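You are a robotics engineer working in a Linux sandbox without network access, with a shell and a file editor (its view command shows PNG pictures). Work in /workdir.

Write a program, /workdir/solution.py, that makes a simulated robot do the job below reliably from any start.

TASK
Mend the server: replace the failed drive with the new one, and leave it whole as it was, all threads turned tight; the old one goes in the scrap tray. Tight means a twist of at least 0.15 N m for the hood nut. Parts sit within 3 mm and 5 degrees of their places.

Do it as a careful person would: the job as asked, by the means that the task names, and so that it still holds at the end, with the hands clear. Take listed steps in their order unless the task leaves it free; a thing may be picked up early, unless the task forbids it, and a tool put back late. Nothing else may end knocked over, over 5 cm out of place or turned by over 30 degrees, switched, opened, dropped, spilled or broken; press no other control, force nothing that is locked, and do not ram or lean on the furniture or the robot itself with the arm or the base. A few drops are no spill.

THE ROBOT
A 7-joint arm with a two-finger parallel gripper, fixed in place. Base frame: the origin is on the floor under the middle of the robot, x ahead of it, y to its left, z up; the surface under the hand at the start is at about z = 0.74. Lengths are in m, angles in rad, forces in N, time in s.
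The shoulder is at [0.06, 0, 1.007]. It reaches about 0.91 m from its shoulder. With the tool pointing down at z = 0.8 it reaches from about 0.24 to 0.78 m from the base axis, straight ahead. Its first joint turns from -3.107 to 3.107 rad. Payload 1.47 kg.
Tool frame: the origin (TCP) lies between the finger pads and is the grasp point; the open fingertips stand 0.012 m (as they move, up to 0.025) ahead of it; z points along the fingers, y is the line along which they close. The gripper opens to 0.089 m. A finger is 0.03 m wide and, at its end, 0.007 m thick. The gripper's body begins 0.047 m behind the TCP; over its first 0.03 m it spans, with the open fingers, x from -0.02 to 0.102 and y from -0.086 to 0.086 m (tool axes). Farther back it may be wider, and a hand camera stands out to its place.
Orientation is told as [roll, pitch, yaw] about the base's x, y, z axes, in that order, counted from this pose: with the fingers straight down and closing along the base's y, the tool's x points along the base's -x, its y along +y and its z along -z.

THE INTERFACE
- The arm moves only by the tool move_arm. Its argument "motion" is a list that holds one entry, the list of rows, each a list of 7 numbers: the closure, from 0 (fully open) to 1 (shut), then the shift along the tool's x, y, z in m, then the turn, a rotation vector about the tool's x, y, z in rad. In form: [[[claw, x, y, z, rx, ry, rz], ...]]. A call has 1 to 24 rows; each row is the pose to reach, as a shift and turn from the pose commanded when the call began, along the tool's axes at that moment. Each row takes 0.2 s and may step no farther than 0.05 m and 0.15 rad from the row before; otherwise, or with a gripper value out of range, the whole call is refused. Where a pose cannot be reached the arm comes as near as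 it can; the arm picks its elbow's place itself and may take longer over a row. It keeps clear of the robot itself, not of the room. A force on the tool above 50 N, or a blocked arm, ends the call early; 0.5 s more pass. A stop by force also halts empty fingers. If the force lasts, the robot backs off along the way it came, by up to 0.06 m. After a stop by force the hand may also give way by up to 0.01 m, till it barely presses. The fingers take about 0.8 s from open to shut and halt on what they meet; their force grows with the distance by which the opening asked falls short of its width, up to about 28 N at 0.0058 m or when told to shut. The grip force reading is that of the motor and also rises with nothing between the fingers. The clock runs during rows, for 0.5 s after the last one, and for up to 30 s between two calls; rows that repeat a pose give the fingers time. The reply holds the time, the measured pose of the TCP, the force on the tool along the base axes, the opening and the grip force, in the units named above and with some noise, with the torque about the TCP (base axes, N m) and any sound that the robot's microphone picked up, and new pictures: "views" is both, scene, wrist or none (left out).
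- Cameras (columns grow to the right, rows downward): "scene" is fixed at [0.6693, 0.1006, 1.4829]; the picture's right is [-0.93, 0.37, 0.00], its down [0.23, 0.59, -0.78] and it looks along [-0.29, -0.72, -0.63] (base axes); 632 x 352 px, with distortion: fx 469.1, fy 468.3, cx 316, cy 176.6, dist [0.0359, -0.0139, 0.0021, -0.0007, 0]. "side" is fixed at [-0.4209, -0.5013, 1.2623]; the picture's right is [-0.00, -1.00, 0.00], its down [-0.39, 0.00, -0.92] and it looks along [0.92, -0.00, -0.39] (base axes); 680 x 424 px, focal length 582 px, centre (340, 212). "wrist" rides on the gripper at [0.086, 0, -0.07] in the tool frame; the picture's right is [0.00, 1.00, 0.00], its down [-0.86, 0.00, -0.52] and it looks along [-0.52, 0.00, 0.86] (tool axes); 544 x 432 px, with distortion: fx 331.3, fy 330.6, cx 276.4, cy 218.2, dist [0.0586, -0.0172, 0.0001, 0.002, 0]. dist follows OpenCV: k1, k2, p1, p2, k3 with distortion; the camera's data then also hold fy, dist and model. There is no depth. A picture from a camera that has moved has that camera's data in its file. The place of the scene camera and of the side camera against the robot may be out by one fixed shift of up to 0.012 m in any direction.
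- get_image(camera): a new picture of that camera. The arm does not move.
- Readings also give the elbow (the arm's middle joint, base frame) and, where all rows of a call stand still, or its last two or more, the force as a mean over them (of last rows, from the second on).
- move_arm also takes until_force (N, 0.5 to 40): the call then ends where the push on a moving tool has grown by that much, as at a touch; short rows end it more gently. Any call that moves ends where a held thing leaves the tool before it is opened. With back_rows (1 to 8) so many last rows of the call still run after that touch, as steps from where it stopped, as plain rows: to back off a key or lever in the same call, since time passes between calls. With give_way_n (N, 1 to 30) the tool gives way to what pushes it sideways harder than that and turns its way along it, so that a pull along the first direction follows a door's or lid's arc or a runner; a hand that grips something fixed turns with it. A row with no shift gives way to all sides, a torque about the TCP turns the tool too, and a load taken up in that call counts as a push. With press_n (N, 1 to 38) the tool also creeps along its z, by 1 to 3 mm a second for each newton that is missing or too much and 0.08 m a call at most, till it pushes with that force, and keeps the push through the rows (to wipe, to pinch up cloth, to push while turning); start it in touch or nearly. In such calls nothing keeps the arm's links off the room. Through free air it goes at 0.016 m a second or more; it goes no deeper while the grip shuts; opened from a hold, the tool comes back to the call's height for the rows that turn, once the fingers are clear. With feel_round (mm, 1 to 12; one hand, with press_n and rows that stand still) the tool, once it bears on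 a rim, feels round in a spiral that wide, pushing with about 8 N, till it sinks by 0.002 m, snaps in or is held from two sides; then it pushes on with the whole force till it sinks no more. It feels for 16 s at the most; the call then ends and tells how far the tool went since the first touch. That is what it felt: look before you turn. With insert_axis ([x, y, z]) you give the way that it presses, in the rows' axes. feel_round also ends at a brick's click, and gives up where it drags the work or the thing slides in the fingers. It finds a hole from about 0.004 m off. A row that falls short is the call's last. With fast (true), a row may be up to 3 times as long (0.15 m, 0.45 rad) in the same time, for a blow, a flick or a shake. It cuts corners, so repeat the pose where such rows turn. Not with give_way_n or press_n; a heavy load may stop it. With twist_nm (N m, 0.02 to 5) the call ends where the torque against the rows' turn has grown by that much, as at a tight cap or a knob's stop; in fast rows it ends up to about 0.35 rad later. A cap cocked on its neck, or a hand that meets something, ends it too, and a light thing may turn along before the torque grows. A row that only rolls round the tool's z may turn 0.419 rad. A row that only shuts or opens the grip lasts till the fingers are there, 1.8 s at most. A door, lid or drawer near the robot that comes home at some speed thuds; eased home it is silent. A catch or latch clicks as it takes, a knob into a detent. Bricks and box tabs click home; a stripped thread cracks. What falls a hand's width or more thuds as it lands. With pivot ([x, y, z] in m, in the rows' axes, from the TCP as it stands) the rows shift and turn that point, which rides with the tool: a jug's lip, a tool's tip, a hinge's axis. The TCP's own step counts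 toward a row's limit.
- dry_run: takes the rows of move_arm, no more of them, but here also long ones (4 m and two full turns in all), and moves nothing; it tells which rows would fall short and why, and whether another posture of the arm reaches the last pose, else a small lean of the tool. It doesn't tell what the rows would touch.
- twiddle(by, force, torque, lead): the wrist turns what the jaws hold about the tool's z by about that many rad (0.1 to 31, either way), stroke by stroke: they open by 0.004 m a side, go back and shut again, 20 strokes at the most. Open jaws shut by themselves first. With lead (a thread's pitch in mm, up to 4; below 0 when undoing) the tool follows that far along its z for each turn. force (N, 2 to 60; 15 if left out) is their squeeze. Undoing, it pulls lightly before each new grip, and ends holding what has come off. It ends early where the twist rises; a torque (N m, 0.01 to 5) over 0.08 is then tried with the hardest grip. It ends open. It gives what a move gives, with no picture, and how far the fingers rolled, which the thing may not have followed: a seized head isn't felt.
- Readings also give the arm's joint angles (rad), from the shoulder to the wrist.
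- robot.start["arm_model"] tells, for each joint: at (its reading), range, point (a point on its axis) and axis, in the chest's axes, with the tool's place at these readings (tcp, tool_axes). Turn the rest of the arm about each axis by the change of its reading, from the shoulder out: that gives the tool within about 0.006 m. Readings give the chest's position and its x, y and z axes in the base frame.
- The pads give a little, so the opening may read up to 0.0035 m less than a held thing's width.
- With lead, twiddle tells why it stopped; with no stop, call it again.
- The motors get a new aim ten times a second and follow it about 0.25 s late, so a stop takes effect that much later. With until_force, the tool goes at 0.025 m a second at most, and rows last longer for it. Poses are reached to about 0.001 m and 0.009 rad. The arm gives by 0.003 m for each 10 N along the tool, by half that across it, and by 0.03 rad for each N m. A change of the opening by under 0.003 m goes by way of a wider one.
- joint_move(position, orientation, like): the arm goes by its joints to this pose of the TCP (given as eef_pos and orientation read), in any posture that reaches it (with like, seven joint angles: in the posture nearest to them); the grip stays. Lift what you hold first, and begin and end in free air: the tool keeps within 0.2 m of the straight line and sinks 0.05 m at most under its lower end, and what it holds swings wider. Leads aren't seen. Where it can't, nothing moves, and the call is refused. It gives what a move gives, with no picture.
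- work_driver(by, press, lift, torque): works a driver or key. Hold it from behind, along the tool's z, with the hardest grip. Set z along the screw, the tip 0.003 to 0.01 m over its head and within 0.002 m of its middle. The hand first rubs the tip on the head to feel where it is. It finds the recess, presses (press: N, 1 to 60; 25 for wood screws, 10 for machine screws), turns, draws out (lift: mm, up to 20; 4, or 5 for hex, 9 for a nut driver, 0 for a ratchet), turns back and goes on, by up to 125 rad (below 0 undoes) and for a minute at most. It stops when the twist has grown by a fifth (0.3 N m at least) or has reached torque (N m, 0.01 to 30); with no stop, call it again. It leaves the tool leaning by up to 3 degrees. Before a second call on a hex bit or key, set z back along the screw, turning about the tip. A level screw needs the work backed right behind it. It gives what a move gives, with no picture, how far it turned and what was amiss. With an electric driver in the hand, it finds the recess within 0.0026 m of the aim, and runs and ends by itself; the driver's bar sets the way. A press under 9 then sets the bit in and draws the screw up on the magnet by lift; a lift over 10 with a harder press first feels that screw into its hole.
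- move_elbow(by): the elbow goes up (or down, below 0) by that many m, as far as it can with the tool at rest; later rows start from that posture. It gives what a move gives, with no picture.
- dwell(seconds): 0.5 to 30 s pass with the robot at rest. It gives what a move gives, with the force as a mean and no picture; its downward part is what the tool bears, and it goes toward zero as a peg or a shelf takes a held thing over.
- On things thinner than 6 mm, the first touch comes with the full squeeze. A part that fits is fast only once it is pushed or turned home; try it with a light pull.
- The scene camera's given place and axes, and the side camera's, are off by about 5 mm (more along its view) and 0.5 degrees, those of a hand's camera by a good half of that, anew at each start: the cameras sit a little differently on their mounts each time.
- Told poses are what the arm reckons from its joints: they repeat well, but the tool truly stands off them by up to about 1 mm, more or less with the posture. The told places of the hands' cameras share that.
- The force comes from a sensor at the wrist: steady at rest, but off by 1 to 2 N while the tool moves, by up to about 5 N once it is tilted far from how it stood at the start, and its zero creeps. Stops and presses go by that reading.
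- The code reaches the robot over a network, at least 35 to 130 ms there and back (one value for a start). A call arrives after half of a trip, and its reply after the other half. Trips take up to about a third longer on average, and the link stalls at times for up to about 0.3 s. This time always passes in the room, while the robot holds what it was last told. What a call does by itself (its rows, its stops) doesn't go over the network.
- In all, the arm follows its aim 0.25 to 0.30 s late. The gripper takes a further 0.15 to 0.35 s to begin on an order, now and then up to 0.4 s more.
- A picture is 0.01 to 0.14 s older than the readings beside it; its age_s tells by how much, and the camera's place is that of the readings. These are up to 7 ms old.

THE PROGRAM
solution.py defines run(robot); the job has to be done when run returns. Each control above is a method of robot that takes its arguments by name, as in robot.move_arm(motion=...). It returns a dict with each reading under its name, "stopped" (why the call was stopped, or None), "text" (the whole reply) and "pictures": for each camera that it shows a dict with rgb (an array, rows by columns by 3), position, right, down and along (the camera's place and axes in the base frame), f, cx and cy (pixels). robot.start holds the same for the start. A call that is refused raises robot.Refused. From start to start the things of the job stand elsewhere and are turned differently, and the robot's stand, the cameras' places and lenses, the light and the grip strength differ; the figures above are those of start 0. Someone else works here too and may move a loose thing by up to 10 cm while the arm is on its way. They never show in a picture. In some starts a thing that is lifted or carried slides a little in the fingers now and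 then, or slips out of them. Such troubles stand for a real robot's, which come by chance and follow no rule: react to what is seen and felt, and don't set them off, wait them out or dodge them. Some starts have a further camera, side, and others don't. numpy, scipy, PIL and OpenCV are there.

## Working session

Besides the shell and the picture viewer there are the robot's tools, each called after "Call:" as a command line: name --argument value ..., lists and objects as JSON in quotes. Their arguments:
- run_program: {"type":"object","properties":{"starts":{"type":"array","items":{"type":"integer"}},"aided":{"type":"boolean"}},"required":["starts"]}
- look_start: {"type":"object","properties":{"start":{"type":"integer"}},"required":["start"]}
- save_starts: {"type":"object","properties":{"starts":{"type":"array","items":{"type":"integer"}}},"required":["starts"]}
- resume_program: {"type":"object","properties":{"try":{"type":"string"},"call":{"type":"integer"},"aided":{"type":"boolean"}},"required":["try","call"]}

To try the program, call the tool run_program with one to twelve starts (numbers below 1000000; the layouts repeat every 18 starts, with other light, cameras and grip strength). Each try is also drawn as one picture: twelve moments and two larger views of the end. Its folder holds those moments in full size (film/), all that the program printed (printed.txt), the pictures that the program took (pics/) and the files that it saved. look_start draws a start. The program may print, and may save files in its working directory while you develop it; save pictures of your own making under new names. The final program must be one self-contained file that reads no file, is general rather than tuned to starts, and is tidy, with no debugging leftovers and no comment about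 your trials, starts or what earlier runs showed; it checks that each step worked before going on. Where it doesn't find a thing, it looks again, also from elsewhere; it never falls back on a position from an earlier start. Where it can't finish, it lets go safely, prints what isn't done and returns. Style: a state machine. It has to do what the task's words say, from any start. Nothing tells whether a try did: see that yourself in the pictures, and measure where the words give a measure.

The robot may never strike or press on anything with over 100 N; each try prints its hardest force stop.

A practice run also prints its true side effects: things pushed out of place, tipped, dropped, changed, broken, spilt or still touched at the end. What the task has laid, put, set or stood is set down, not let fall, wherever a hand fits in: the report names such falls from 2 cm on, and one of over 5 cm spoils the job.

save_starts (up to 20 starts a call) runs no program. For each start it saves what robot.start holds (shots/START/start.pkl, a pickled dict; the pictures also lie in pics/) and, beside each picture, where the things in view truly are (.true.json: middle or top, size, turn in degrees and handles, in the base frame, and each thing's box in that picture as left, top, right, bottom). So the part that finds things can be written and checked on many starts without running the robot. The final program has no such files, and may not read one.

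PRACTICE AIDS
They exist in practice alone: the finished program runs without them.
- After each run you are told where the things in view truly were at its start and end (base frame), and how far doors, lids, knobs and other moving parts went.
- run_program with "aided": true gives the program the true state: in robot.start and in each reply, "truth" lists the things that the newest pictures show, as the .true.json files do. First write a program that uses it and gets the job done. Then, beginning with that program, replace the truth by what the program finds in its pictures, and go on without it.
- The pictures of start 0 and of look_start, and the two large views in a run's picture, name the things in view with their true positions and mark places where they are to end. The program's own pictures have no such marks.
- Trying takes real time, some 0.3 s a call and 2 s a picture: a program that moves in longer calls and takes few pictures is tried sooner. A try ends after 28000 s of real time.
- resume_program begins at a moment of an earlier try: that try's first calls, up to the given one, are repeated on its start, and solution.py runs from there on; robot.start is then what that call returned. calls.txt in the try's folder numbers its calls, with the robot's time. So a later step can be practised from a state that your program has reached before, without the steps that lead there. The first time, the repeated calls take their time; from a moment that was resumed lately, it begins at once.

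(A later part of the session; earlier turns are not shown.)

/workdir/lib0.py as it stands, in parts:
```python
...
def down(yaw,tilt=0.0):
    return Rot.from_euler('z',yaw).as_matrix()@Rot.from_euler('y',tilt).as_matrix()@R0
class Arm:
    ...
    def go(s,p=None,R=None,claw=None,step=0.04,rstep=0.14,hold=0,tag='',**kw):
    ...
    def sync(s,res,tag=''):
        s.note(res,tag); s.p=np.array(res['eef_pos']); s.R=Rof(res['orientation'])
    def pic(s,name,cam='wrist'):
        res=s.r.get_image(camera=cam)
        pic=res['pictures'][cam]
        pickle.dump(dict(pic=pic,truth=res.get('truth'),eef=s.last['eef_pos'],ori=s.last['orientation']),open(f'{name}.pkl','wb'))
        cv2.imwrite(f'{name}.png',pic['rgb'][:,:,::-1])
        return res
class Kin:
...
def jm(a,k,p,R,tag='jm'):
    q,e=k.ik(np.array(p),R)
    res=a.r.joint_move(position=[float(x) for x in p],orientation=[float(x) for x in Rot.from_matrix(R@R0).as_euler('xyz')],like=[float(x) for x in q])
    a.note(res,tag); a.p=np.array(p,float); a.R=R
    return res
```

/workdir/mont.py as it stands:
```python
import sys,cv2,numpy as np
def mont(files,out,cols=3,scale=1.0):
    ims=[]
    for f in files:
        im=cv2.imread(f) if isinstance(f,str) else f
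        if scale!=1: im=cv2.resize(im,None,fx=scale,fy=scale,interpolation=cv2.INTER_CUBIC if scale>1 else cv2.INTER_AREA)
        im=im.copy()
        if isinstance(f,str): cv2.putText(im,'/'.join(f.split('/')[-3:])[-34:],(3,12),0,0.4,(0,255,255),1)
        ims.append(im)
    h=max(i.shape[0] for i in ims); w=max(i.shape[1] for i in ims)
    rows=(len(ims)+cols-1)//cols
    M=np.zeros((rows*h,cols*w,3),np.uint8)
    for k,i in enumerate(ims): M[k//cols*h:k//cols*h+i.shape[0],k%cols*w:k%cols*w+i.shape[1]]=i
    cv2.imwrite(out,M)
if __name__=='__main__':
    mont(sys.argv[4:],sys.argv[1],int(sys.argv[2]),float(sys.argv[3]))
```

Call:
run_program --starts '[4]' --aided true

```text
start 4: the program ran to its end; ended at 19 s after 16 calls; force stops 0; side effects: none; picture: runs/003_start4/film.png
truly, at the start (base frame, m): server hood middle [0.406, -0.406, 0.879], turned -135.0 degrees; drive middle [0.314, -0.554, 0.81], turned -135.0 degrees; hood nut middle [0.363, -0.448, 0.899], turned -135.0 degrees; scrap tray top [0.151, -0.561, 0.752], turned -45.0 degrees; server middle [0.406, -0.406, 0.825], turned -135.0 degrees; brown work board middle [0.392, -0.392, 0.761], turned -135.0 degrees
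truly, at the end (base frame, m): server hood middle [0.403, -0.405, 0.879], turned -137.0 degrees; drive middle [0.314, -0.554, 0.81], turned -135.0 degrees; hood nut middle [0.359, -0.446, 0.899], turned -136.0 degrees; scrap tray top [0.151, -0.561, 0.752], turned -45.0 degrees; server middle [0.403, -0.405, 0.825], turned -137.0 degrees; brown work board middle [0.392, -0.392, 0.761], turned -135.0 degrees; scrap tray middle [0.151, -0.561, 0.762], turned -45.0 degrees; leaflet middle [0.543, -0.684, 0.873], turned -129.0 degrees
jm | t: 3.8 ; eef_pos: [0.4063, -0.4057, 1.0799] ; orientation: [-0.004, 0.0, 2.357] ; force: [-0.2, 0.1, 0.0] ; moment: [-0.02, -0.02, 0.0] ; opening: 0.0889 ; gripper_force: 0.0 | J [-0.801, 0.197, -0.075, 1.475, 0.019, 1.47, -0.093]
 | t: 6.7 ; eef_pos: [0.0377, -0.5618, 1.0006] ; orientation: [-0.005, 0.002, 2.357] ; force: [0.4, 0.1, 0.2] ; moment: [-0.01, 0.05, -0.01] ; opening: 0.0889 ; gripper_force: 0.1 | J [-1.335, 0.314, -0.333, 1.56, 0.11, 1.288, -0.897]
 | t: 8.6 ; eef_pos: [0.0237, -0.5475, 0.7996] ; orientation: [-0.005, 0.0, 2.357] ; force: [0.4, 0.2, 0.0] ; moment: [-0.02, 0.05, -0.02] ; opening: 0.0889 ; gripper_force: 0.0 | J [-1.358, 0.503, -0.305, 1.899, 0.213, 0.775, -0.995]
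 | t: 10.5 ; eef_pos: [0.0383, -0.561, 0.9992] ; orientation: [-0.004, 0.0, 2.357] ; force: [0.2, -0.1, -0.5] ; moment: [0.01, 0.02, 0.01] ; opening: 0.0889 ; gripper_force: 0.0 | J [-1.307, 0.314, -0.363, 1.569, 0.117, 1.283, -0.901]
 | t: 12.9 ; eef_pos: [0.3633, -0.4485, 1.0] ; orientation: [-0.002, 0.0, 2.355] ; force: [-0.1, -0.2, -0.1] ; moment: [0.01, -0.03, 0.0] ; opening: 0.0889 ; gripper_force: 0.1 | J [-0.846, 0.225, -0.148, 1.669, 0.037, 1.251, -0.215]
 | t: 14.6 ; eef_pos: [0.3631, -0.448, 0.9401] ; orientation: [0.001, 0.0, 2.356] ; force: [-0.1, -0.1, 0.0] ; moment: [0.01, -0.01, -0.01] ; opening: 0.0441 ; gripper_force: 0.1 | J [-0.897, 0.258, -0.087, 1.796, 0.024, 1.089, -0.208]
 | t: 16.1 ; eef_pos: [0.3635, -0.4484, 0.9303] ; orientation: [0.001, -0.002, 2.356] ; force: [0.2, -0.5, 0.0] ; mean force: [0.14, -0.24, -0.03] ; moment: [-0.02, 0.0, 0.0] ; opening: 0.0251 ; gripper_force: 27.8 | J [-0.895, 0.271, -0.087, 1.808, 0.024, 1.066, -0.208]
 | t: 17.2 ; eef_pos: [0.3635, -0.4484, 0.9303] ; orientation: [0.001, -0.002, 2.356] ; force: [0.2, -0.2, 0.4] ; moment: [-0.02, 0.01, 0.0] ; opening: 0.0251 ; gripper_force: 27.8 ; stopped in row 2: the force on the tool changed by as much as was asked; the commanded pose now lies on the row's line, as far along as the tool got | J [-0.895, 0.271, -0.089, 1.808, 0.026, 1.066, -0.208]
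 | t: 18.6 ; eef_pos: [0.3649, -0.4506, 0.9568] ; orientation: [0.0, 0.017, 2.356] ; force: [0.0, 0.0, -0.4] ; moment: [0.01, 0.03, -0.01] ; opening: 0.0 ; gripper_force: 15.4 ; stopped in row 1: the held thing left the tool; the commanded pose is now the measured one | J [-0.894, 0.243, -0.093, 1.772, 0.028, 1.112, -0.209]
```

```bash
cd /workdir; python3 -c "
import cv2
from mont import mont
mont([cv2.imread(f'runs/003_start4/v{i}.png') for i in [0,1,2,3,4,5]],'tmp/m.png',3,1.2)"
```

```text
(no output)
```

View /workdir/tmp/m.png

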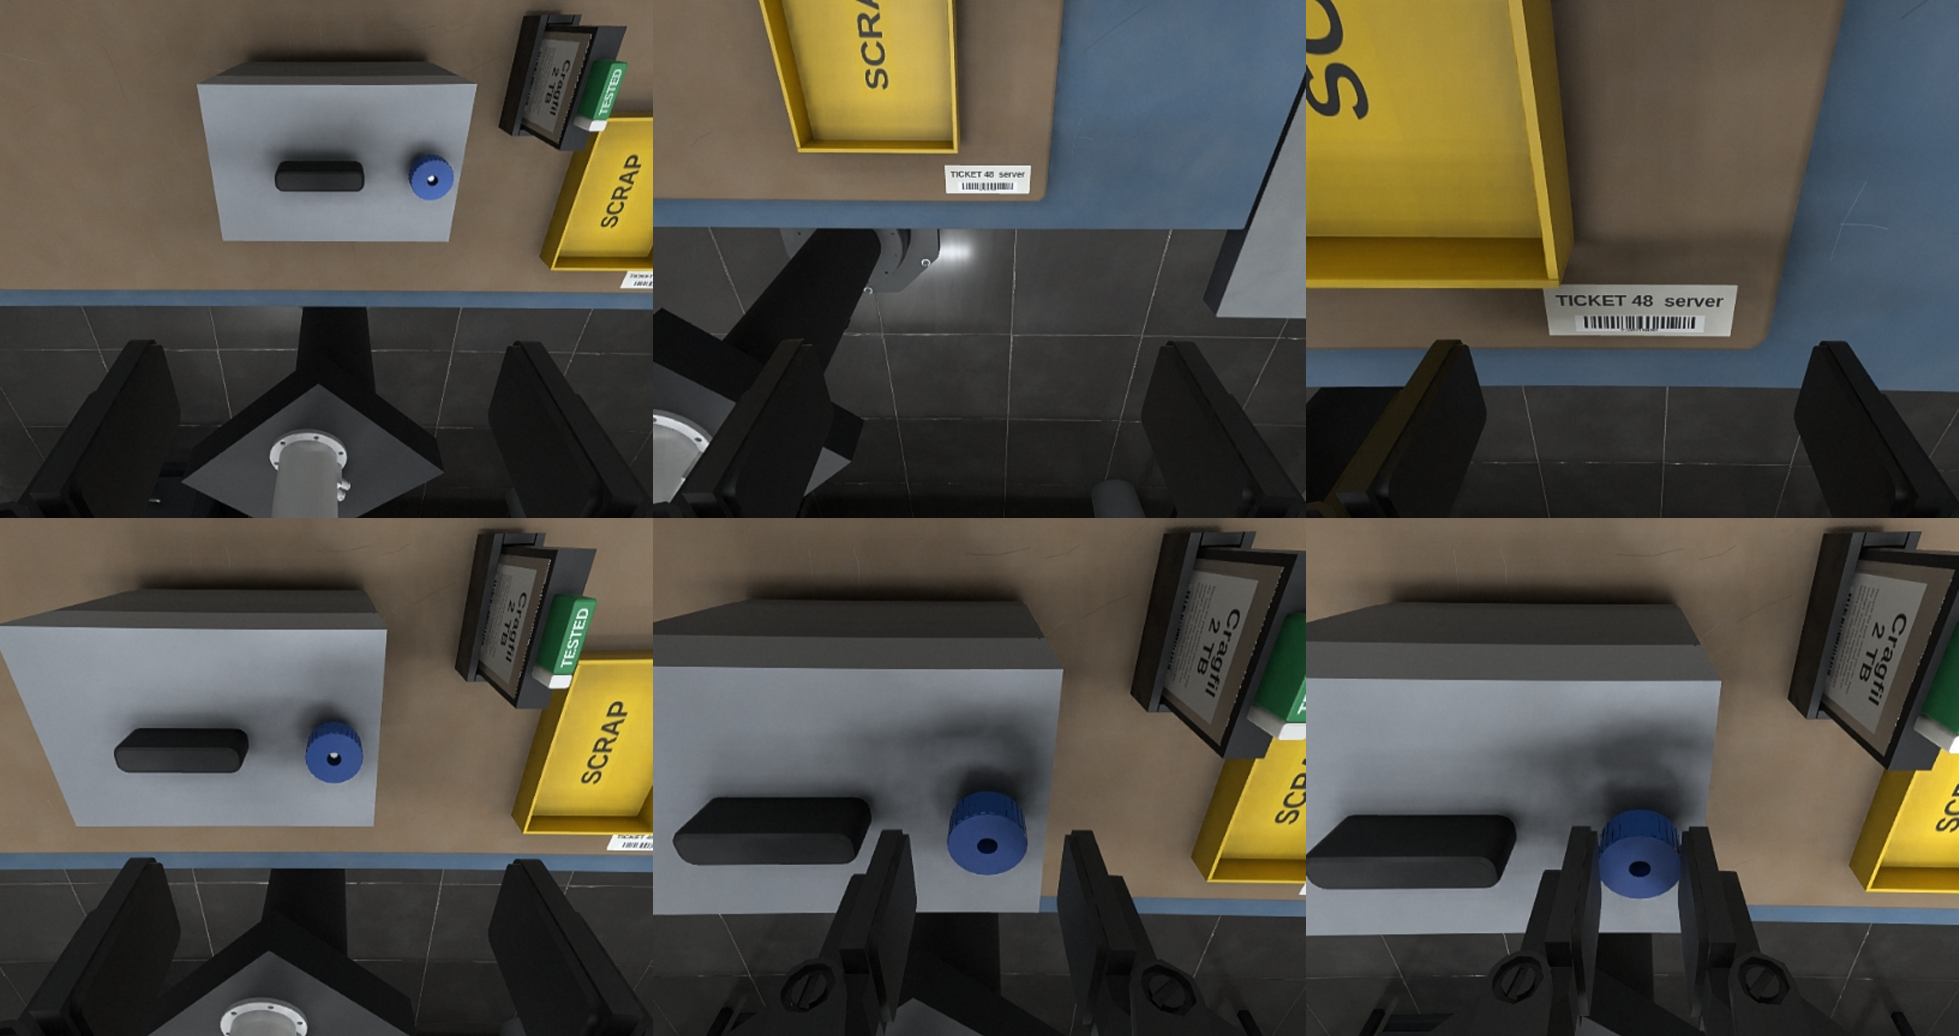

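```bash
cd /workdir; cat lib0.py > solution.py; cat >> solution.py <<'EOF'
def run(robot):
    a=Arm(robot); k=Kin(robot.start)
    T={t['name']:t for t in robot.start['truth']}
    c=np.array(T['server hood']['centre']); c[2]=0
    X=np.array([-1,-1,0])/2**.5; Y=np.array([1,-1,0])/2**.5; Z=np.array([0,0,1.])
    def S(x,y,z): return c+x*X+y*Y+z*Z
    y0=3*math.pi/4
    jm(a,k,S(0.06,0.0,1.0),down(y0))
    a.go(S(0.06,0,0.94),claw=0.55)
    a.go(S(0.06,0,0.917),step=0.01,until_force=4); a.pic('v0')
    for i in range(3):
        r=robot.twiddle(by=-31,lead=-1.0,force=20); a.sync(r,'tw'); a.pic(f't{i}')
        if 'come off' in r['text'] or 'came off' in r['text'] or r['gripper_force']>5: break
EOF
```

```text
(no output)
```

Call:
run_program --starts '[4]' --aided true

```text
start 4: the program ran to its end; ended at 195 s after 10 calls; force stops 0; side effects: server nut is still touched; picture: runs/004_start4/film.png
truly, at the start (base frame, m): server hood middle [0.406, -0.406, 0.879], turned -135.0 degrees; drive middle [0.314, -0.554, 0.81], turned -135.0 degrees; hood nut middle [0.363, -0.448, 0.899], turned -135.0 degrees; scrap tray top [0.151, -0.561, 0.752], turned -45.0 degrees; server middle [0.406, -0.406, 0.825], turned -135.0 degrees; brown work board middle [0.392, -0.392, 0.761], turned -135.0 degrees
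truly, at the end (base frame, m): server hood middle [0.406, -0.406, 0.879], turned -135.0 degrees; drive middle [0.314, -0.554, 0.81], turned -135.0 degrees; hood nut middle [0.363, -0.448, 0.91], turned 3.0 degrees; scrap tray top [0.151, -0.561, 0.752], turned -45.0 degrees; server middle [0.406, -0.406, 0.825], turned -135.0 degrees; brown work board middle [0.392, -0.392, 0.761], turned -135.0 degrees; scrap tray middle [0.151, -0.561, 0.762], turned -45.0 degrees; leaflet middle [0.543, -0.684, 0.873], turned -129.0 degrees
jm | t: 3.9 ; eef_pos: [0.3641, -0.4486, 1.0002] ; orientation: [-0.002, 0.002, 2.355] ; force: [-0.1, -0.3, -0.1] ; moment: [0.04, -0.02, 0.0] ; opening: 0.0889 ; gripper_force: 0.0 | J [-0.977, 0.223, 0.002, 1.667, 0.002, 1.25, -0.19]
 | t: 5.5 ; eef_pos: [0.3632, -0.4482, 0.9399] ; orientation: [0.002, 0.002, 2.356] ; force: [-0.1, -0.1, 0.0] ; moment: [0.02, 0.0, -0.01] ; opening: 0.0403 ; gripper_force: 0.0 | J [-0.969, 0.257, -0.007, 1.798, 0.0, 1.084, -0.19]
 | t: 7.0 ; eef_pos: [0.3635, -0.4486, 0.9166] ; orientation: [0.002, 0.002, 2.356] ; force: [-0.2, 0.2, -0.2] ; moment: [-0.01, -0.03, 0.0] ; opening: 0.0403 ; gripper_force: 0.0 | J [-0.967, 0.281, -0.01, 1.833, 0.002, 1.026, -0.192]
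tw | t: 73.9 ; eef_pos: [0.3637, -0.4478, 0.9188] ; orientation: [-0.011, 0.01, -1.32] ; force: [0.1, 0.1, 0.1] ; mean force: [0.14, 0.12, 0.13] ; moment: [-0.02, 0.02, 0.01] ; opening: 0.038 ; gripper_force: 0.1 ; fingers rolled: -15.184 ; strokes: 6 | J [-0.972, 0.288, 0.0, 1.813, -0.007, 1.054, -2.793]
tw | t: 136.6 ; eef_pos: [0.3635, -0.4486, 0.9212] ; orientation: [-0.004, 0.002, -1.318] ; force: [-0.1, 0.1, 0.2] ; mean force: [-0.01, 0.14, 0.12] ; moment: [-0.01, -0.01, 0.0] ; opening: 0.038 ; gripper_force: 0.1 ; fingers rolled: -12.566 ; strokes: 5 | J [-0.909, 0.281, -0.073, 1.819, 0.019, 1.045, -2.813]
tw | t: 195.2 ; eef_pos: [0.3631, -0.4478, 0.9268] ; orientation: [-0.002, -0.006, -1.497] ; force: [-0.1, -0.1, -0.2] ; moment: [0.0, -0.01, 0.0] ; opening: 0.0251 ; gripper_force: 27.7 ; fingers rolled: -12.392 ; strokes: 5 ; stopped: it has come off its thread and is still held | J [-0.864, 0.269, -0.12, 1.82, 0.031, 1.051, -2.641]
```

```bash
cd /workdir; python3 -c "
import cv2,pickle
from mont import mont
for n in ['v0','t0','t1','t2']:
    d=pickle.load(open(f'runs/004_start4/{n}.pkl','rb'))
    print(n,[t for t in d['truth'] if 'nut' in t['name']])
mont([cv2.imread(f'runs/004_start4/{i}.png') for i in ['v0','t0','t1','t2']],'tmp/m.png',2,1.2)"; cat runs/004_start4/calls.txt
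```

```text
v0 [{'name': 'hood nut', 'centre': [0.363, -0.448, 0.899], 'size': [0.025, 0.025, 0.018], 'yaw': -135.0, 'tilt': 0, 'foot_top_z': [0.89, 0.908]}]
t0 [{'name': 'hood nut', 'centre': [0.363, -0.448, 0.901], 'size': [0.025, 0.025, 0.018], 'yaw': 14.0, 'tilt': 0, 'foot_top_z': [0.892, 0.91]}]
t1 [{'name': 'hood nut', 'centre': [0.363, -0.448, 0.903], 'size': [0.025, 0.025, 0.018], 'yaw': 14.0, 'tilt': 0, 'foot_top_z': [0.894, 0.912]}]
t2 [{'name': 'hood nut', 'centre': [0.363, -0.448, 0.909], 'size': [0.025, 0.025, 0.018], 'yaw': 3.0, 'tilt': 0, 'foot_top_z': [0.9, 0.919]}]
1 3.9 s joint_move
2 5.5 s move_arm
3 7.0 s move_arm
4 7.1 s get_image
5 73.9 s twiddle
6 74.0 s get_image
7 136.6 s twiddle
8 136.6 s get_image
9 195.2 s twiddle
10 195.2 s get_image
```

View /workdir/tmp/m.png

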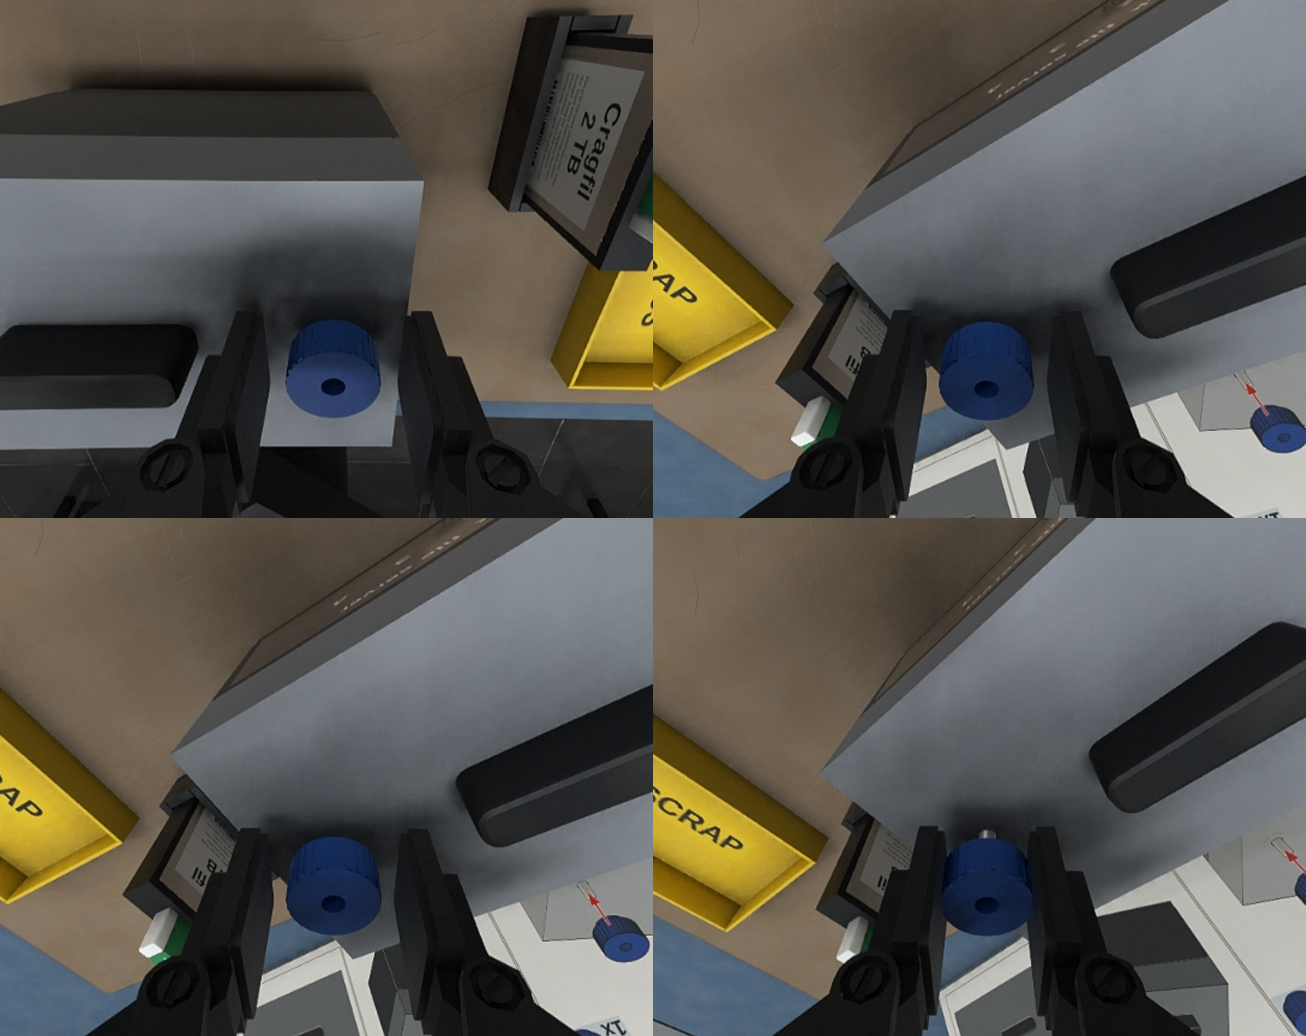

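```bash
cd /workdir; cat lib0.py > solution.py; cat >> solution.py <<'EOF'
def run(robot):
    a=Arm(robot); a.claw=1.0
    c=np.array([0.406,-0.406,0])
    X=np.array([-1,-1,0])/2**.5; Y=np.array([1,-1,0])/2**.5; Z=np.array([0,0,1.])
    def S(x,y,z): return c+x*X+y*Y+z*Z
    y0=3*math.pi/4
    print(robot.start.keys())
    a.go(a.p+Z*0.03,step=0.01); a.pic('v0')
    a.go(S(0.06,0,0.97),down(y0)); a.pic('v1')
    a.go(S(-0.16,-0.13,0.97))
    a.go(S(-0.16,-0.13,0.785))
    a.go(S(-0.16,-0.13,0.77),step=0.003,until_force=3,tag='set nut'); a.pic('v2')
    a.go(claw=0.5,hold=2)
    a.go(S(-0.16,-0.13,0.97))
    a.go(S(0,0,0.97),down(y0-math.pi/2)); a.pic('v3')
    a.go(S(-0.005,0,0.917),step=0.01,until_force=4); a.pic('v4')
    a.go(claw=1,hold=2,tag='grip hood'); a.pic('v5')
    a.go(S(-0.005,0,0.93),step=0.004,hold=3,tag='lift'); a.pic('v6')
    a.go(S(-0.005,0,0.99),step=0.01,hold=3,tag='lift'); a.pic('v7'); a.pic('s7','side')
    a.go(S(-0.24,0.0,0.99)); a.pic('v8')
    a.go(S(-0.24,0.0,0.83))
    a.go(S(-0.24,0.0,0.81),step=0.003,until_force=4,tag='set hood'); a.pic('v9')
    a.go(claw=0.5,hold=2)
    a.go(S(-0.24,0.0,1.0)); a.pic('w0')
    a.go(S(0,0,1.0),down(y0),claw=0); a.pic('w1')
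    a.go(S(0,-0.03,0.94)); a.pic('w2'); a.pic('s8','side'); a.pic('s9','scene')
EOF
```

```text
(no output)
```

Call:
resume_program --try "004_start4" --call 10 --aided true

```text
start 4: the program ran to its end; ended at 236 s after 35 calls; force stops 0; side effects: none; picture: runs/005_start4/film.png
truly, at the start (base frame, m): server hood middle [0.406, -0.406, 0.879], turned -135.0 degrees; drive middle [0.314, -0.554, 0.81], turned -135.0 degrees; hood nut middle [0.363, -0.448, 0.899], turned -135.0 degrees; scrap tray top [0.151, -0.561, 0.752], turned -45.0 degrees; server middle [0.406, -0.406, 0.825], turned -135.0 degrees; brown work board middle [0.392, -0.392, 0.761], turned -135.0 degrees
truly, at the end (base frame, m): server hood middle [0.573, -0.239, 0.779], turned -135.0 degrees; drive middle [0.448, -0.363, 0.822], turned -135.0 degrees; drive middle [0.428, -0.384, 0.822], turned -135.0 degrees; drive middle [0.314, -0.554, 0.81], turned -135.0 degrees; drive middle [0.387, -0.425, 0.822], turned -135.0 degrees; hood nut middle [0.427, -0.201, 0.757], turned -136.0 degrees; failed drive middle [0.407, -0.404, 0.822], turned -135.0 degrees; scrap tray top [0.151, -0.561, 0.752], turned -45.0 degrees; server middle [0.406, -0.406, 0.825], turned -135.0 degrees; brown work board middle [0.392, -0.392, 0.761], turned -135.0 degrees; scrap tray middle [0.151, -0.561, 0.762], turned -45.0 degrees; leaflet middle [0.543, -0.684, 0.873], turned -129.0 degrees
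pening: 0.0141 ; gripper_force: 28.2 | J [-0.538, 0.269, -0.351, 1.868, 0.108, 1.023, 1.424]
lift | t: 220.1 ; eef_pos: [0.4082, -0.4028, 0.9294] ; orientation: [0.0, -0.002, 0.78] ; force: [0.1, -0.1, -2.2] ; mean force: [0.09, -0.29, -2.36] ; moment: [-0.02, -0.01, 0.0] ; opening: 0.0141 ; gripper_force: 28.1 | J [-0.536, 0.255, -0.354, 1.85, 0.103, 1.056, 1.431]
lift | t: 222.6 ; eef_pos: [0.4085, -0.4025, 0.9901] ; orientation: [0.0, -0.002, 0.78] ; force: [0.0, 0.0, -2.3] ; mean force: [-0.19, 0.22, -2.18] ; moment: [0.0, 0.01, -0.01] ; opening: 0.0141 ; gripper_force: 28.1 | J [-0.529, 0.208, -0.365, 1.731, 0.08, 1.216, 1.447]
 | t: 224.6 ; eef_pos: [0.5749, -0.2372, 0.9911] ; orientation: [-0.002, -0.002, 0.785] ; force: [0.4, 0.1, -1.7] ; moment: [-0.03, 0.05, -0.01] ; opening: 0.0141 ; gripper_force: 27.8 | J [-0.257, 0.321, -0.209, 1.567, 0.07, 1.258, 1.88]
 | t: 226.3 ; eef_pos: [0.5753, -0.2369, 0.8301] ; orientation: [-0.002, -0.002, 0.785] ; force: [-0.5, 0.1, -2.4] ; moment: [-0.02, -0.08, -0.01] ; opening: 0.0141 ; gripper_force: 28.0 | J [-0.29, 0.482, -0.161, 1.81, 0.099, 0.855, 1.859]
set hood | t: 228.3 ; eef_pos: [0.575, -0.2364, 0.8168] ; orientation: [0.0, -0.002, 0.787] ; force: [-0.2, 0.1, -2.0] ; moment: [0.01, -0.02, 0.01] ; opening: 0.0141 ; gripper_force: 28.2 ; stopped in row 7: the force on the tool changed by as much as was asked; the commanded pose now lies on the row's line, as far along as the tool got | J [-0.29, 0.504, -0.161, 1.817, 0.106, 0.827, 1.854]
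 | t: 230.2 ; eef_pos: [0.5751, -0.2364, 0.8168] ; orientation: [0.0, -0.002, 0.785] ; force: [0.0, 0.2, 0.0] ; mean force: [-0.12, 0.17, -0.38] ; moment: [-0.04, 0.0, 0.0] ; opening: 0.0445 ; gripper_force: 0.0 | J [-0.29, 0.506, -0.161, 1.815, 0.106, 0.827, 1.854]
 | t: 231.8 ; eef_pos: [0.5754, -0.2367, 1.0003] ; orientation: [-0.002, -0.002, 0.785] ; force: [-0.6, 0.3, -0.3] ; moment: [-0.05, -0.08, 0.0] ; opening: 0.0445 ; gripper_force: 0.1 | J [-0.265, 0.318, -0.199, 1.545, 0.065, 1.283, 1.881]
 | t: 235.0 ; eef_pos: [0.4055, -0.4051, 1.0003] ; orientation: [0.002, 0.001, 2.354] ; force: [0.0, 0.3, -0.2] ; moment: [-0.05, -0.01, 0.0] ; opening: 0.0885 ; gripper_force: 0.0 | J [-0.648, 0.197, -0.241, 1.709, 0.047, 1.241, -0.112]
 | t: 236.1 ; eef_pos: [0.384, -0.3845, 0.9411] ; orientation: [0.002, 0.002, 2.351] ; force: [-0.6, 0.0, 0.0] ; moment: [-0.01, -0.09, -0.01] ; opening: 0.0885 ; gripper_force: 0.0 | J [-0.635, 0.136, -0.244, 1.958, 0.035, 1.049, -0.106]
```

```bash
cd /workdir; head -14 runs/005_start4/printed.txt | cut -c1-330; python3 -c "
import cv2,pickle
from mont import mont
d=pickle.load(open(f'runs/005_start4/w2.pkl','rb'))
for t in d['truth']: print(t)
mont([cv2.imread(f'runs/005_start4/{i}.png') for i in ['v1','v2','v3','v5','v7','v9','w0','w1','w2']],'tmp/m.png',3,1.2)"
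```

```text
dict_keys(['stopped', 'text', 't', 'eef_pos', 'orientation', 'force', 'moment', 'opening', 'gripper_force', 'joint angles', 'elbow', 'chest position', 'chest axes', 'taken', 'truth', 'pictures', 'arm_model'])
 | t: 196.7 ; eef_pos: [0.3631, -0.4481, 0.9581] ; orientation: [-0.002, -0.005, -1.497] ; force: [0.1, 0.2, -0.2] ; moment: [-0.04, 0.03, 0.0] ; opening: 0.0251 ; gripper_force: 28.2 | J [-0.864, 0.243, -0.124, 1.766, 0.028, 1.131, -2.639]
 | t: 201.0 ; eef_pos: [0.3632, -0.4489, 0.9706] ; orientation: [0.002, -0.002, 2.358] ; force: [-0.3, 0.2, 0.1] ; moment: [-0.04, -0.04, 0.0] ; opening: 0.0251 ; gripper_force: 27.9 | J [-0.642, 0.255, -0.375, 1.73, 0.099, 1.178, -0.262]
 | t: 203.1 ; eef_pos: [0.4263, -0.2006, 0.9711] ; orientation: [0.002, -0.002, 2.36] ; force: [0.0, 0.1, 0.3] ; moment: [-0.02, 0.0, 0.0] ; opening: 0.0251 ; gripper_force: 27.9 | J [-0.354, -0.173, -0.14, 2.213, -0.028, 1.101, 0.304]
 | t: 204.8 ; eef_pos: [0.4258, -0.2012, 0.7861] ; orientation: [0.0, -0.003, 2.36] ; force: [-0.2, 0.3, 0.1] ; moment: [-0.06, -0.02, 0.0] ; opening: 0.0251 ; gripper_force: 28.2 | J [-0.353, 0.168, -0.147, 2.436, 0.047, 0.541, 0.244]
set nut | t: 206.5 ; eef_pos: [0.4268, -0.2005, 0.7746] ; orientation: [0.0, -0.002, 2.36] ; force: [0.0, 0.1, 0.4] ; moment: [-0.02, -0.02, -0.01] ; opening: 0.0251 ; gripper_force: 28.1 ; stopped in row 5: the force on the tool changed by as much as was asked; the commanded pose now lies on the row's line, as far along as the 
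 | t: 208.4 ; eef_pos: [0.4268, -0.2005, 0.7746] ; orientation: [0.0, -0.002, 2.36] ; force: [-0.2, 0.2, 0.2] ; mean force: [-0.15, 0.21, 0.24] ; moment: [-0.04, -0.03, -0.01] ; opening: 0.0441 ; gripper_force: 0.2 | J [-0.354, 0.201, -0.141, 2.438, 0.058, 0.506, 0.239]
 | t: 210.0 ; eef_pos: [0.4268, -0.201, 0.9699] ; orientation: [0.0, 0.002, 2.36] ; force: [-0.3, -0.6, -0.5] ; moment: [0.09, -0.04, -0.02] ; opening: 0.0441 ; gripper_force: 0.1 | J [-0.337, -0.173, -0.155, 2.217, -0.03, 1.094, 0.305]
 | t: 213.2 ; eef_pos: [0.4049, -0.4064, 0.9699] ; orientation: [0.002, -0.002, 0.787] ; force: [0.0, 0.1, -0.1] ; moment: [-0.03, -0.01, 0.0] ; opening: 0.0441 ; gripper_force: 0.1 | J [-0.545, 0.223, -0.358, 1.772, 0.086, 1.164, 1.428]
 | t: 216.0 ; eef_pos: [0.4084, -0.4028, 0.9167] ; orientation: [0.0, -0.002, 0.78] ; force: [-0.3, 0.1, 0.2] ; moment: [-0.02, -0.05, 0.0] ; opening: 0.0441 ; gripper_force: 0.0 | J [-0.538, 0.269, -0.351, 1.868, 0.108, 1.023, 1.428]
grip hood | t: 217.9 ; eef_pos: [0.4084, -0.4029, 0.9168] ; orientation: [0.0, -0.002, 0.782] ; force: [0.2, -0.3, 0.5] ; mean force: [0.03, -0.27, 0.16] ; moment: [0.09, -0.09, 0.16] ; opening: 0.0141 ; gripper_force: 28.2 | J [-0.538, 0.269, -0.351, 1.868, 0.108, 1.023, 1.424]
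lift | t: 220.1 ; eef_pos: [0.4082, -0.4028, 0.9294] ; orientation: [0.0, -0.002, 0.78] ; force: [0.1, -0.1, -2.2] ; mean force: [0.09, -0.29, -2.36] ; moment: [-0.02, -0.01, 0.0] ; opening: 0.0141 ; gripper_force: 28.1 | J [-0.536, 0.255, -0.354, 1.85, 0.103, 1.056, 1.431]
lift | t: 222.6 ; eef_pos: [0.4085, -0.4025, 0.9901] ; orientation: [0.0, -0.002, 0.78] ; force: [0.0, 0.0, -2.3] ; mean force: [-0.19, 0.22, -2.18] ; moment: [0.0, 0.01, -0.01] ; opening: 0.0141 ; gripper_force: 28.1 | J [-0.529, 0.208, -0.365, 1.731, 0.08, 1.216, 1.447]
 | t: 224.6 ; eef_pos: [0.5749, -0.2372, 0.9911] ; orientation: [-0.002, -0.002, 0.785] ; force: [0.4, 0.1, -1.7] ; moment: [-0.03, 0.05, -0.01] ; opening: 0.0141 ; gripper_force: 27.8 | J [-0.257, 0.321, -0.209, 1.567, 0.07, 1.258, 1.88]
{'name': 'server hood', 'centre': [0.573, -0.239, 0.779], 'size': [0.164, 0.104, 0.062], 'yaw': -135.0, 'tilt': 0, 'foot_top_z': [0.748, 0.81]}
{'name': 'drive', 'centre': [0.448, -0.363, 0.822], 'size': [0.017, 0.076, 0.124], 'yaw': -135.0, 'tilt': 0, 'foot_top_z': [0.76, 0.884]}
{'name': 'drive', 'centre': [0.428, -0.384, 0.822], 'size': [0.017, 0.076, 0.124], 'yaw': -135.0, 'tilt': 0, 'foot_top_z': [0.76, 0.884]}
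{'name': 'drive', 'centre': [0.314, -0.554, 0.81], 'size': [0.017, 0.076, 0.124], 'yaw': -135.0, 'tilt': 0, 'foot_top_z': [0.748, 0.872]}
{'name': 'drive', 'centre': [0.387, -0.425, 0.822], 'size': [0.017, 0.076, 0.124], 'yaw': -135.0, 'tilt': 0, 'foot_top_z': [0.76, 0.884]}
{'name': 'hood nut', 'centre': [0.427, -0.201, 0.757], 'size': [0.025, 0.025, 0.018], 'yaw': -136.0, 'tilt': 0, 'foot_top_z': [0.748, 0.766]}
{'name': 'failed drive', 'centre': [0.407, -0.404, 0.822], 'size': [0.017, 0.076, 0.124], 'yaw': -135.0, 'tilt': 0, 'foot_top_z': [0.76, 0.884]}
{'name': 'scrap tray', 'top': [0.151, -0.561, 0.752], 'size': [0.148, 0.108], 'yaw': -45.0}
{'name': 'server', 'centre': [0.406, -0.406, 0.825], 'size': [0.164, 0.104, 0.155], 'yaw': -135.0, 'tilt': 0, 'foot_top_z': [0.748, 0.903]}
{'name': 'brown work board', 'centre': [0.392, -0.392, 0.761], 'size': [0.84, 0.356, 0.042], 'yaw': -135.0, 'tilt': 0, 'foot_top_z': [0.74, 0.782]}
{'name': 'scrap tray', 'centre': [0.151, -0.561, 0.762], 'size': [0.156, 0.116, 0.028], 'yaw': -45.0, 'tilt': 0, 'foot_top_z': [0.748, 0.776]}
{'name': 'leaflet', 'centre': [0.543, -0.684, 0.873], 'size': [0.42, 0.193, 0.265], 'yaw': -129.0, 'tilt': 0, 'foot_top_z': [0.74, 1.005]}
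```

View /workdir/tmp/m.png

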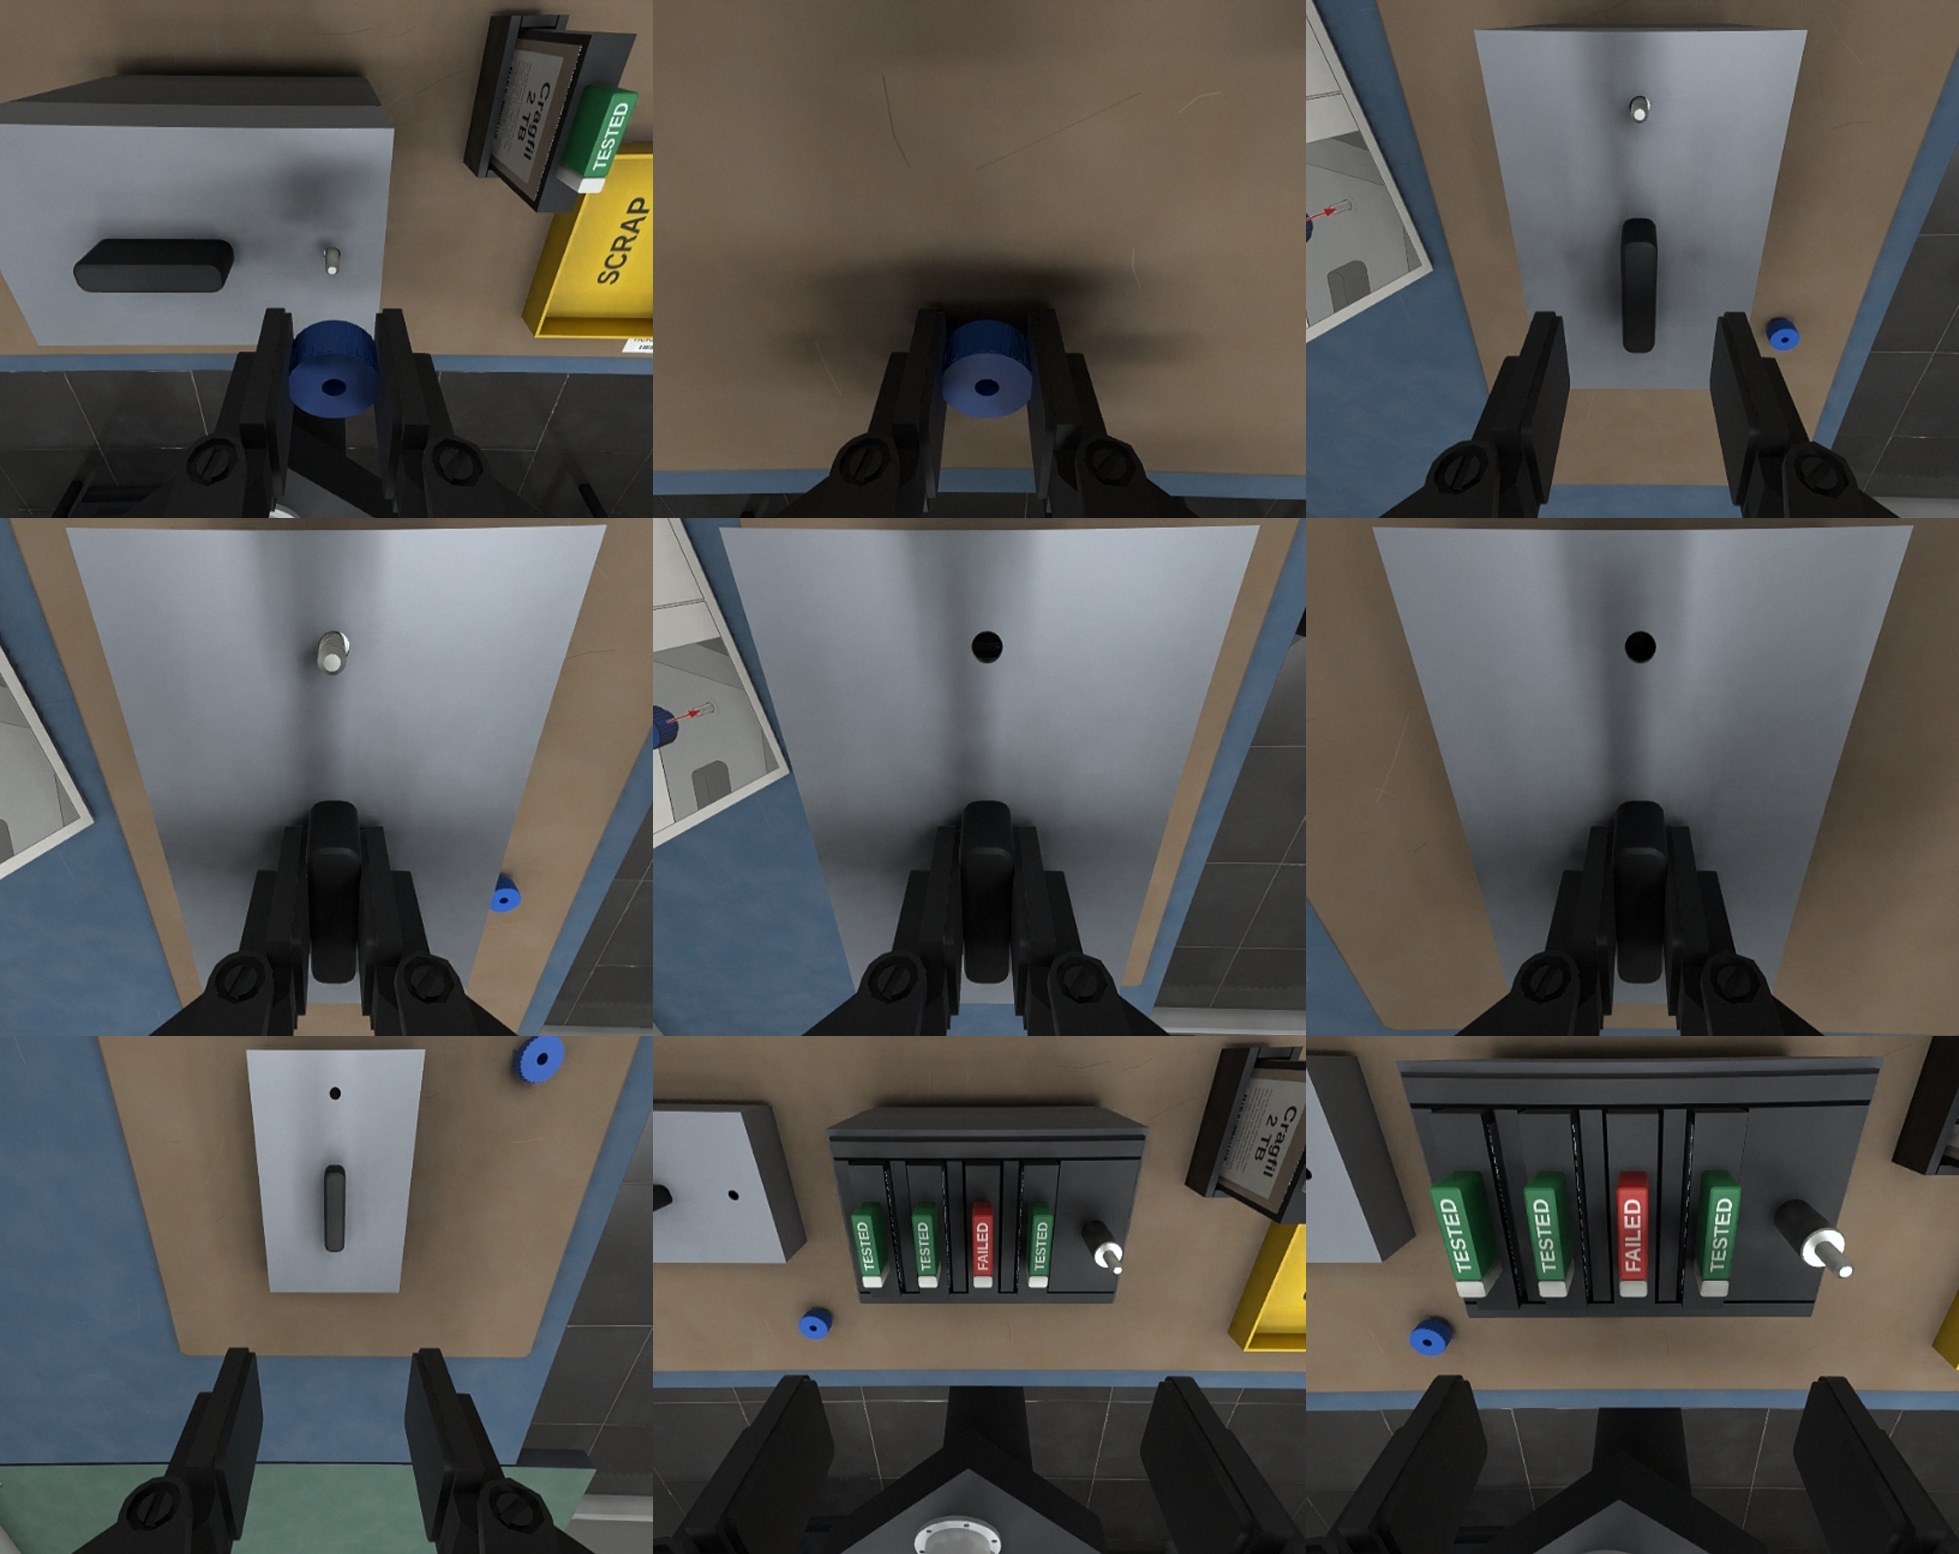

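```bash
cd /workdir; cat > vis0.py <<'EOF'
import numpy as np, cv2, pickle
def Kof(p): return np.array([[p['f'],0,p['cx']],[0,p.get('fy',p['f']),p['cy']],[0,0,1.]]), np.array(p.get('dist',np.zeros(5)),float)
def ray(p,uv):
    K,D=Kof(p); n=cv2.undistortPoints(np.array(uv,float).reshape(-1,1,2),K,D).reshape(-1,2)
    return n[:,:1]*p['right']+n[:,1:]*p['down']+p['along']
def onz(p,uv,z):
    r=ray(p,uv); return p['position']+r*((z-p['position'][2])/r[:,2:])
def proj(p,P):
    K,D=Kof(p); C=(np.array(P,float).reshape(-1,3)-p['position'])@np.array([p['right'],p['down'],p['along']]).T
    return cv2.projectPoints(C,np.zeros(3),np.zeros(3),K,D)[0].reshape(-1,2)
def load(f): return pickle.load(open(f,'rb'))
def ortho(p,c,yaw,z,xr,yr,res=0.0002):
    xs=np.arange(xr[0],xr[1],res); ys=np.arange(yr[1],yr[0],-res)
    X,Y=np.meshgrid(xs,ys); ca,sa=np.cos(yaw),np.sin(yaw)
    P=np.stack([c[0]+ca*X-sa*Y,c[1]+sa*X+ca*Y,np.full_like(X,z)],-1)
    uv=proj(p,P).reshape(*X.shape,2).astype(np.float32)
    im=cv2.remap(p['rgb'],uv[...,0],uv[...,1],cv2.INTER_CUBIC)[:,:,::-1].copy()
    im=(255*(im/255.)**0.6).astype(np.uint8)
    for x in np.arange(np.ceil(xr[0]*100),xr[1]*100):
        u=int(round((x/100-xr[0])/res)); cv2.line(im,(u,0),(u,10),(0,255,255),1); cv2.putText(im,str(int(x*10)),(u-10,22),0,0.35,(0,255,255),1)
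        for y in np.arange(np.ceil(yr[0]*100),yr[1]*100):
            v=int(round((yr[1]-y/100)/res)); cv2.circle(im,(u,v),1,(0,255,255),-1)
    for y in np.arange(np.ceil(yr[0]*100),yr[1]*100):
        v=int(round((yr[1]-y/100)/res)); cv2.putText(im,str(int(y*10)),(2,v+4),0,0.35,(0,255,255),1)
    return im
EOF
python3 -c "
from vis0 import *
from mont import mont
p=load('runs/005_start4/w2.pkl')['pic']; q=load('runs/005_start4/w1.pkl')['pic']
c=(0.4059,-0.4059); y=np.radians(-135)
mont([ortho(p,c,y,0.884,(-.09,.09),(-.06,.06)),ortho(q,c,y,0.884,(-.09,.09),(-.06,.06)),ortho(p,c,y,0.860,(-.09,.09),(-.06,.06)),ortho(q,c,y,0.860,(-.09,.09),(-.06,.06))],'tmp/m.png',2)
"
```

```text
(no output)
```

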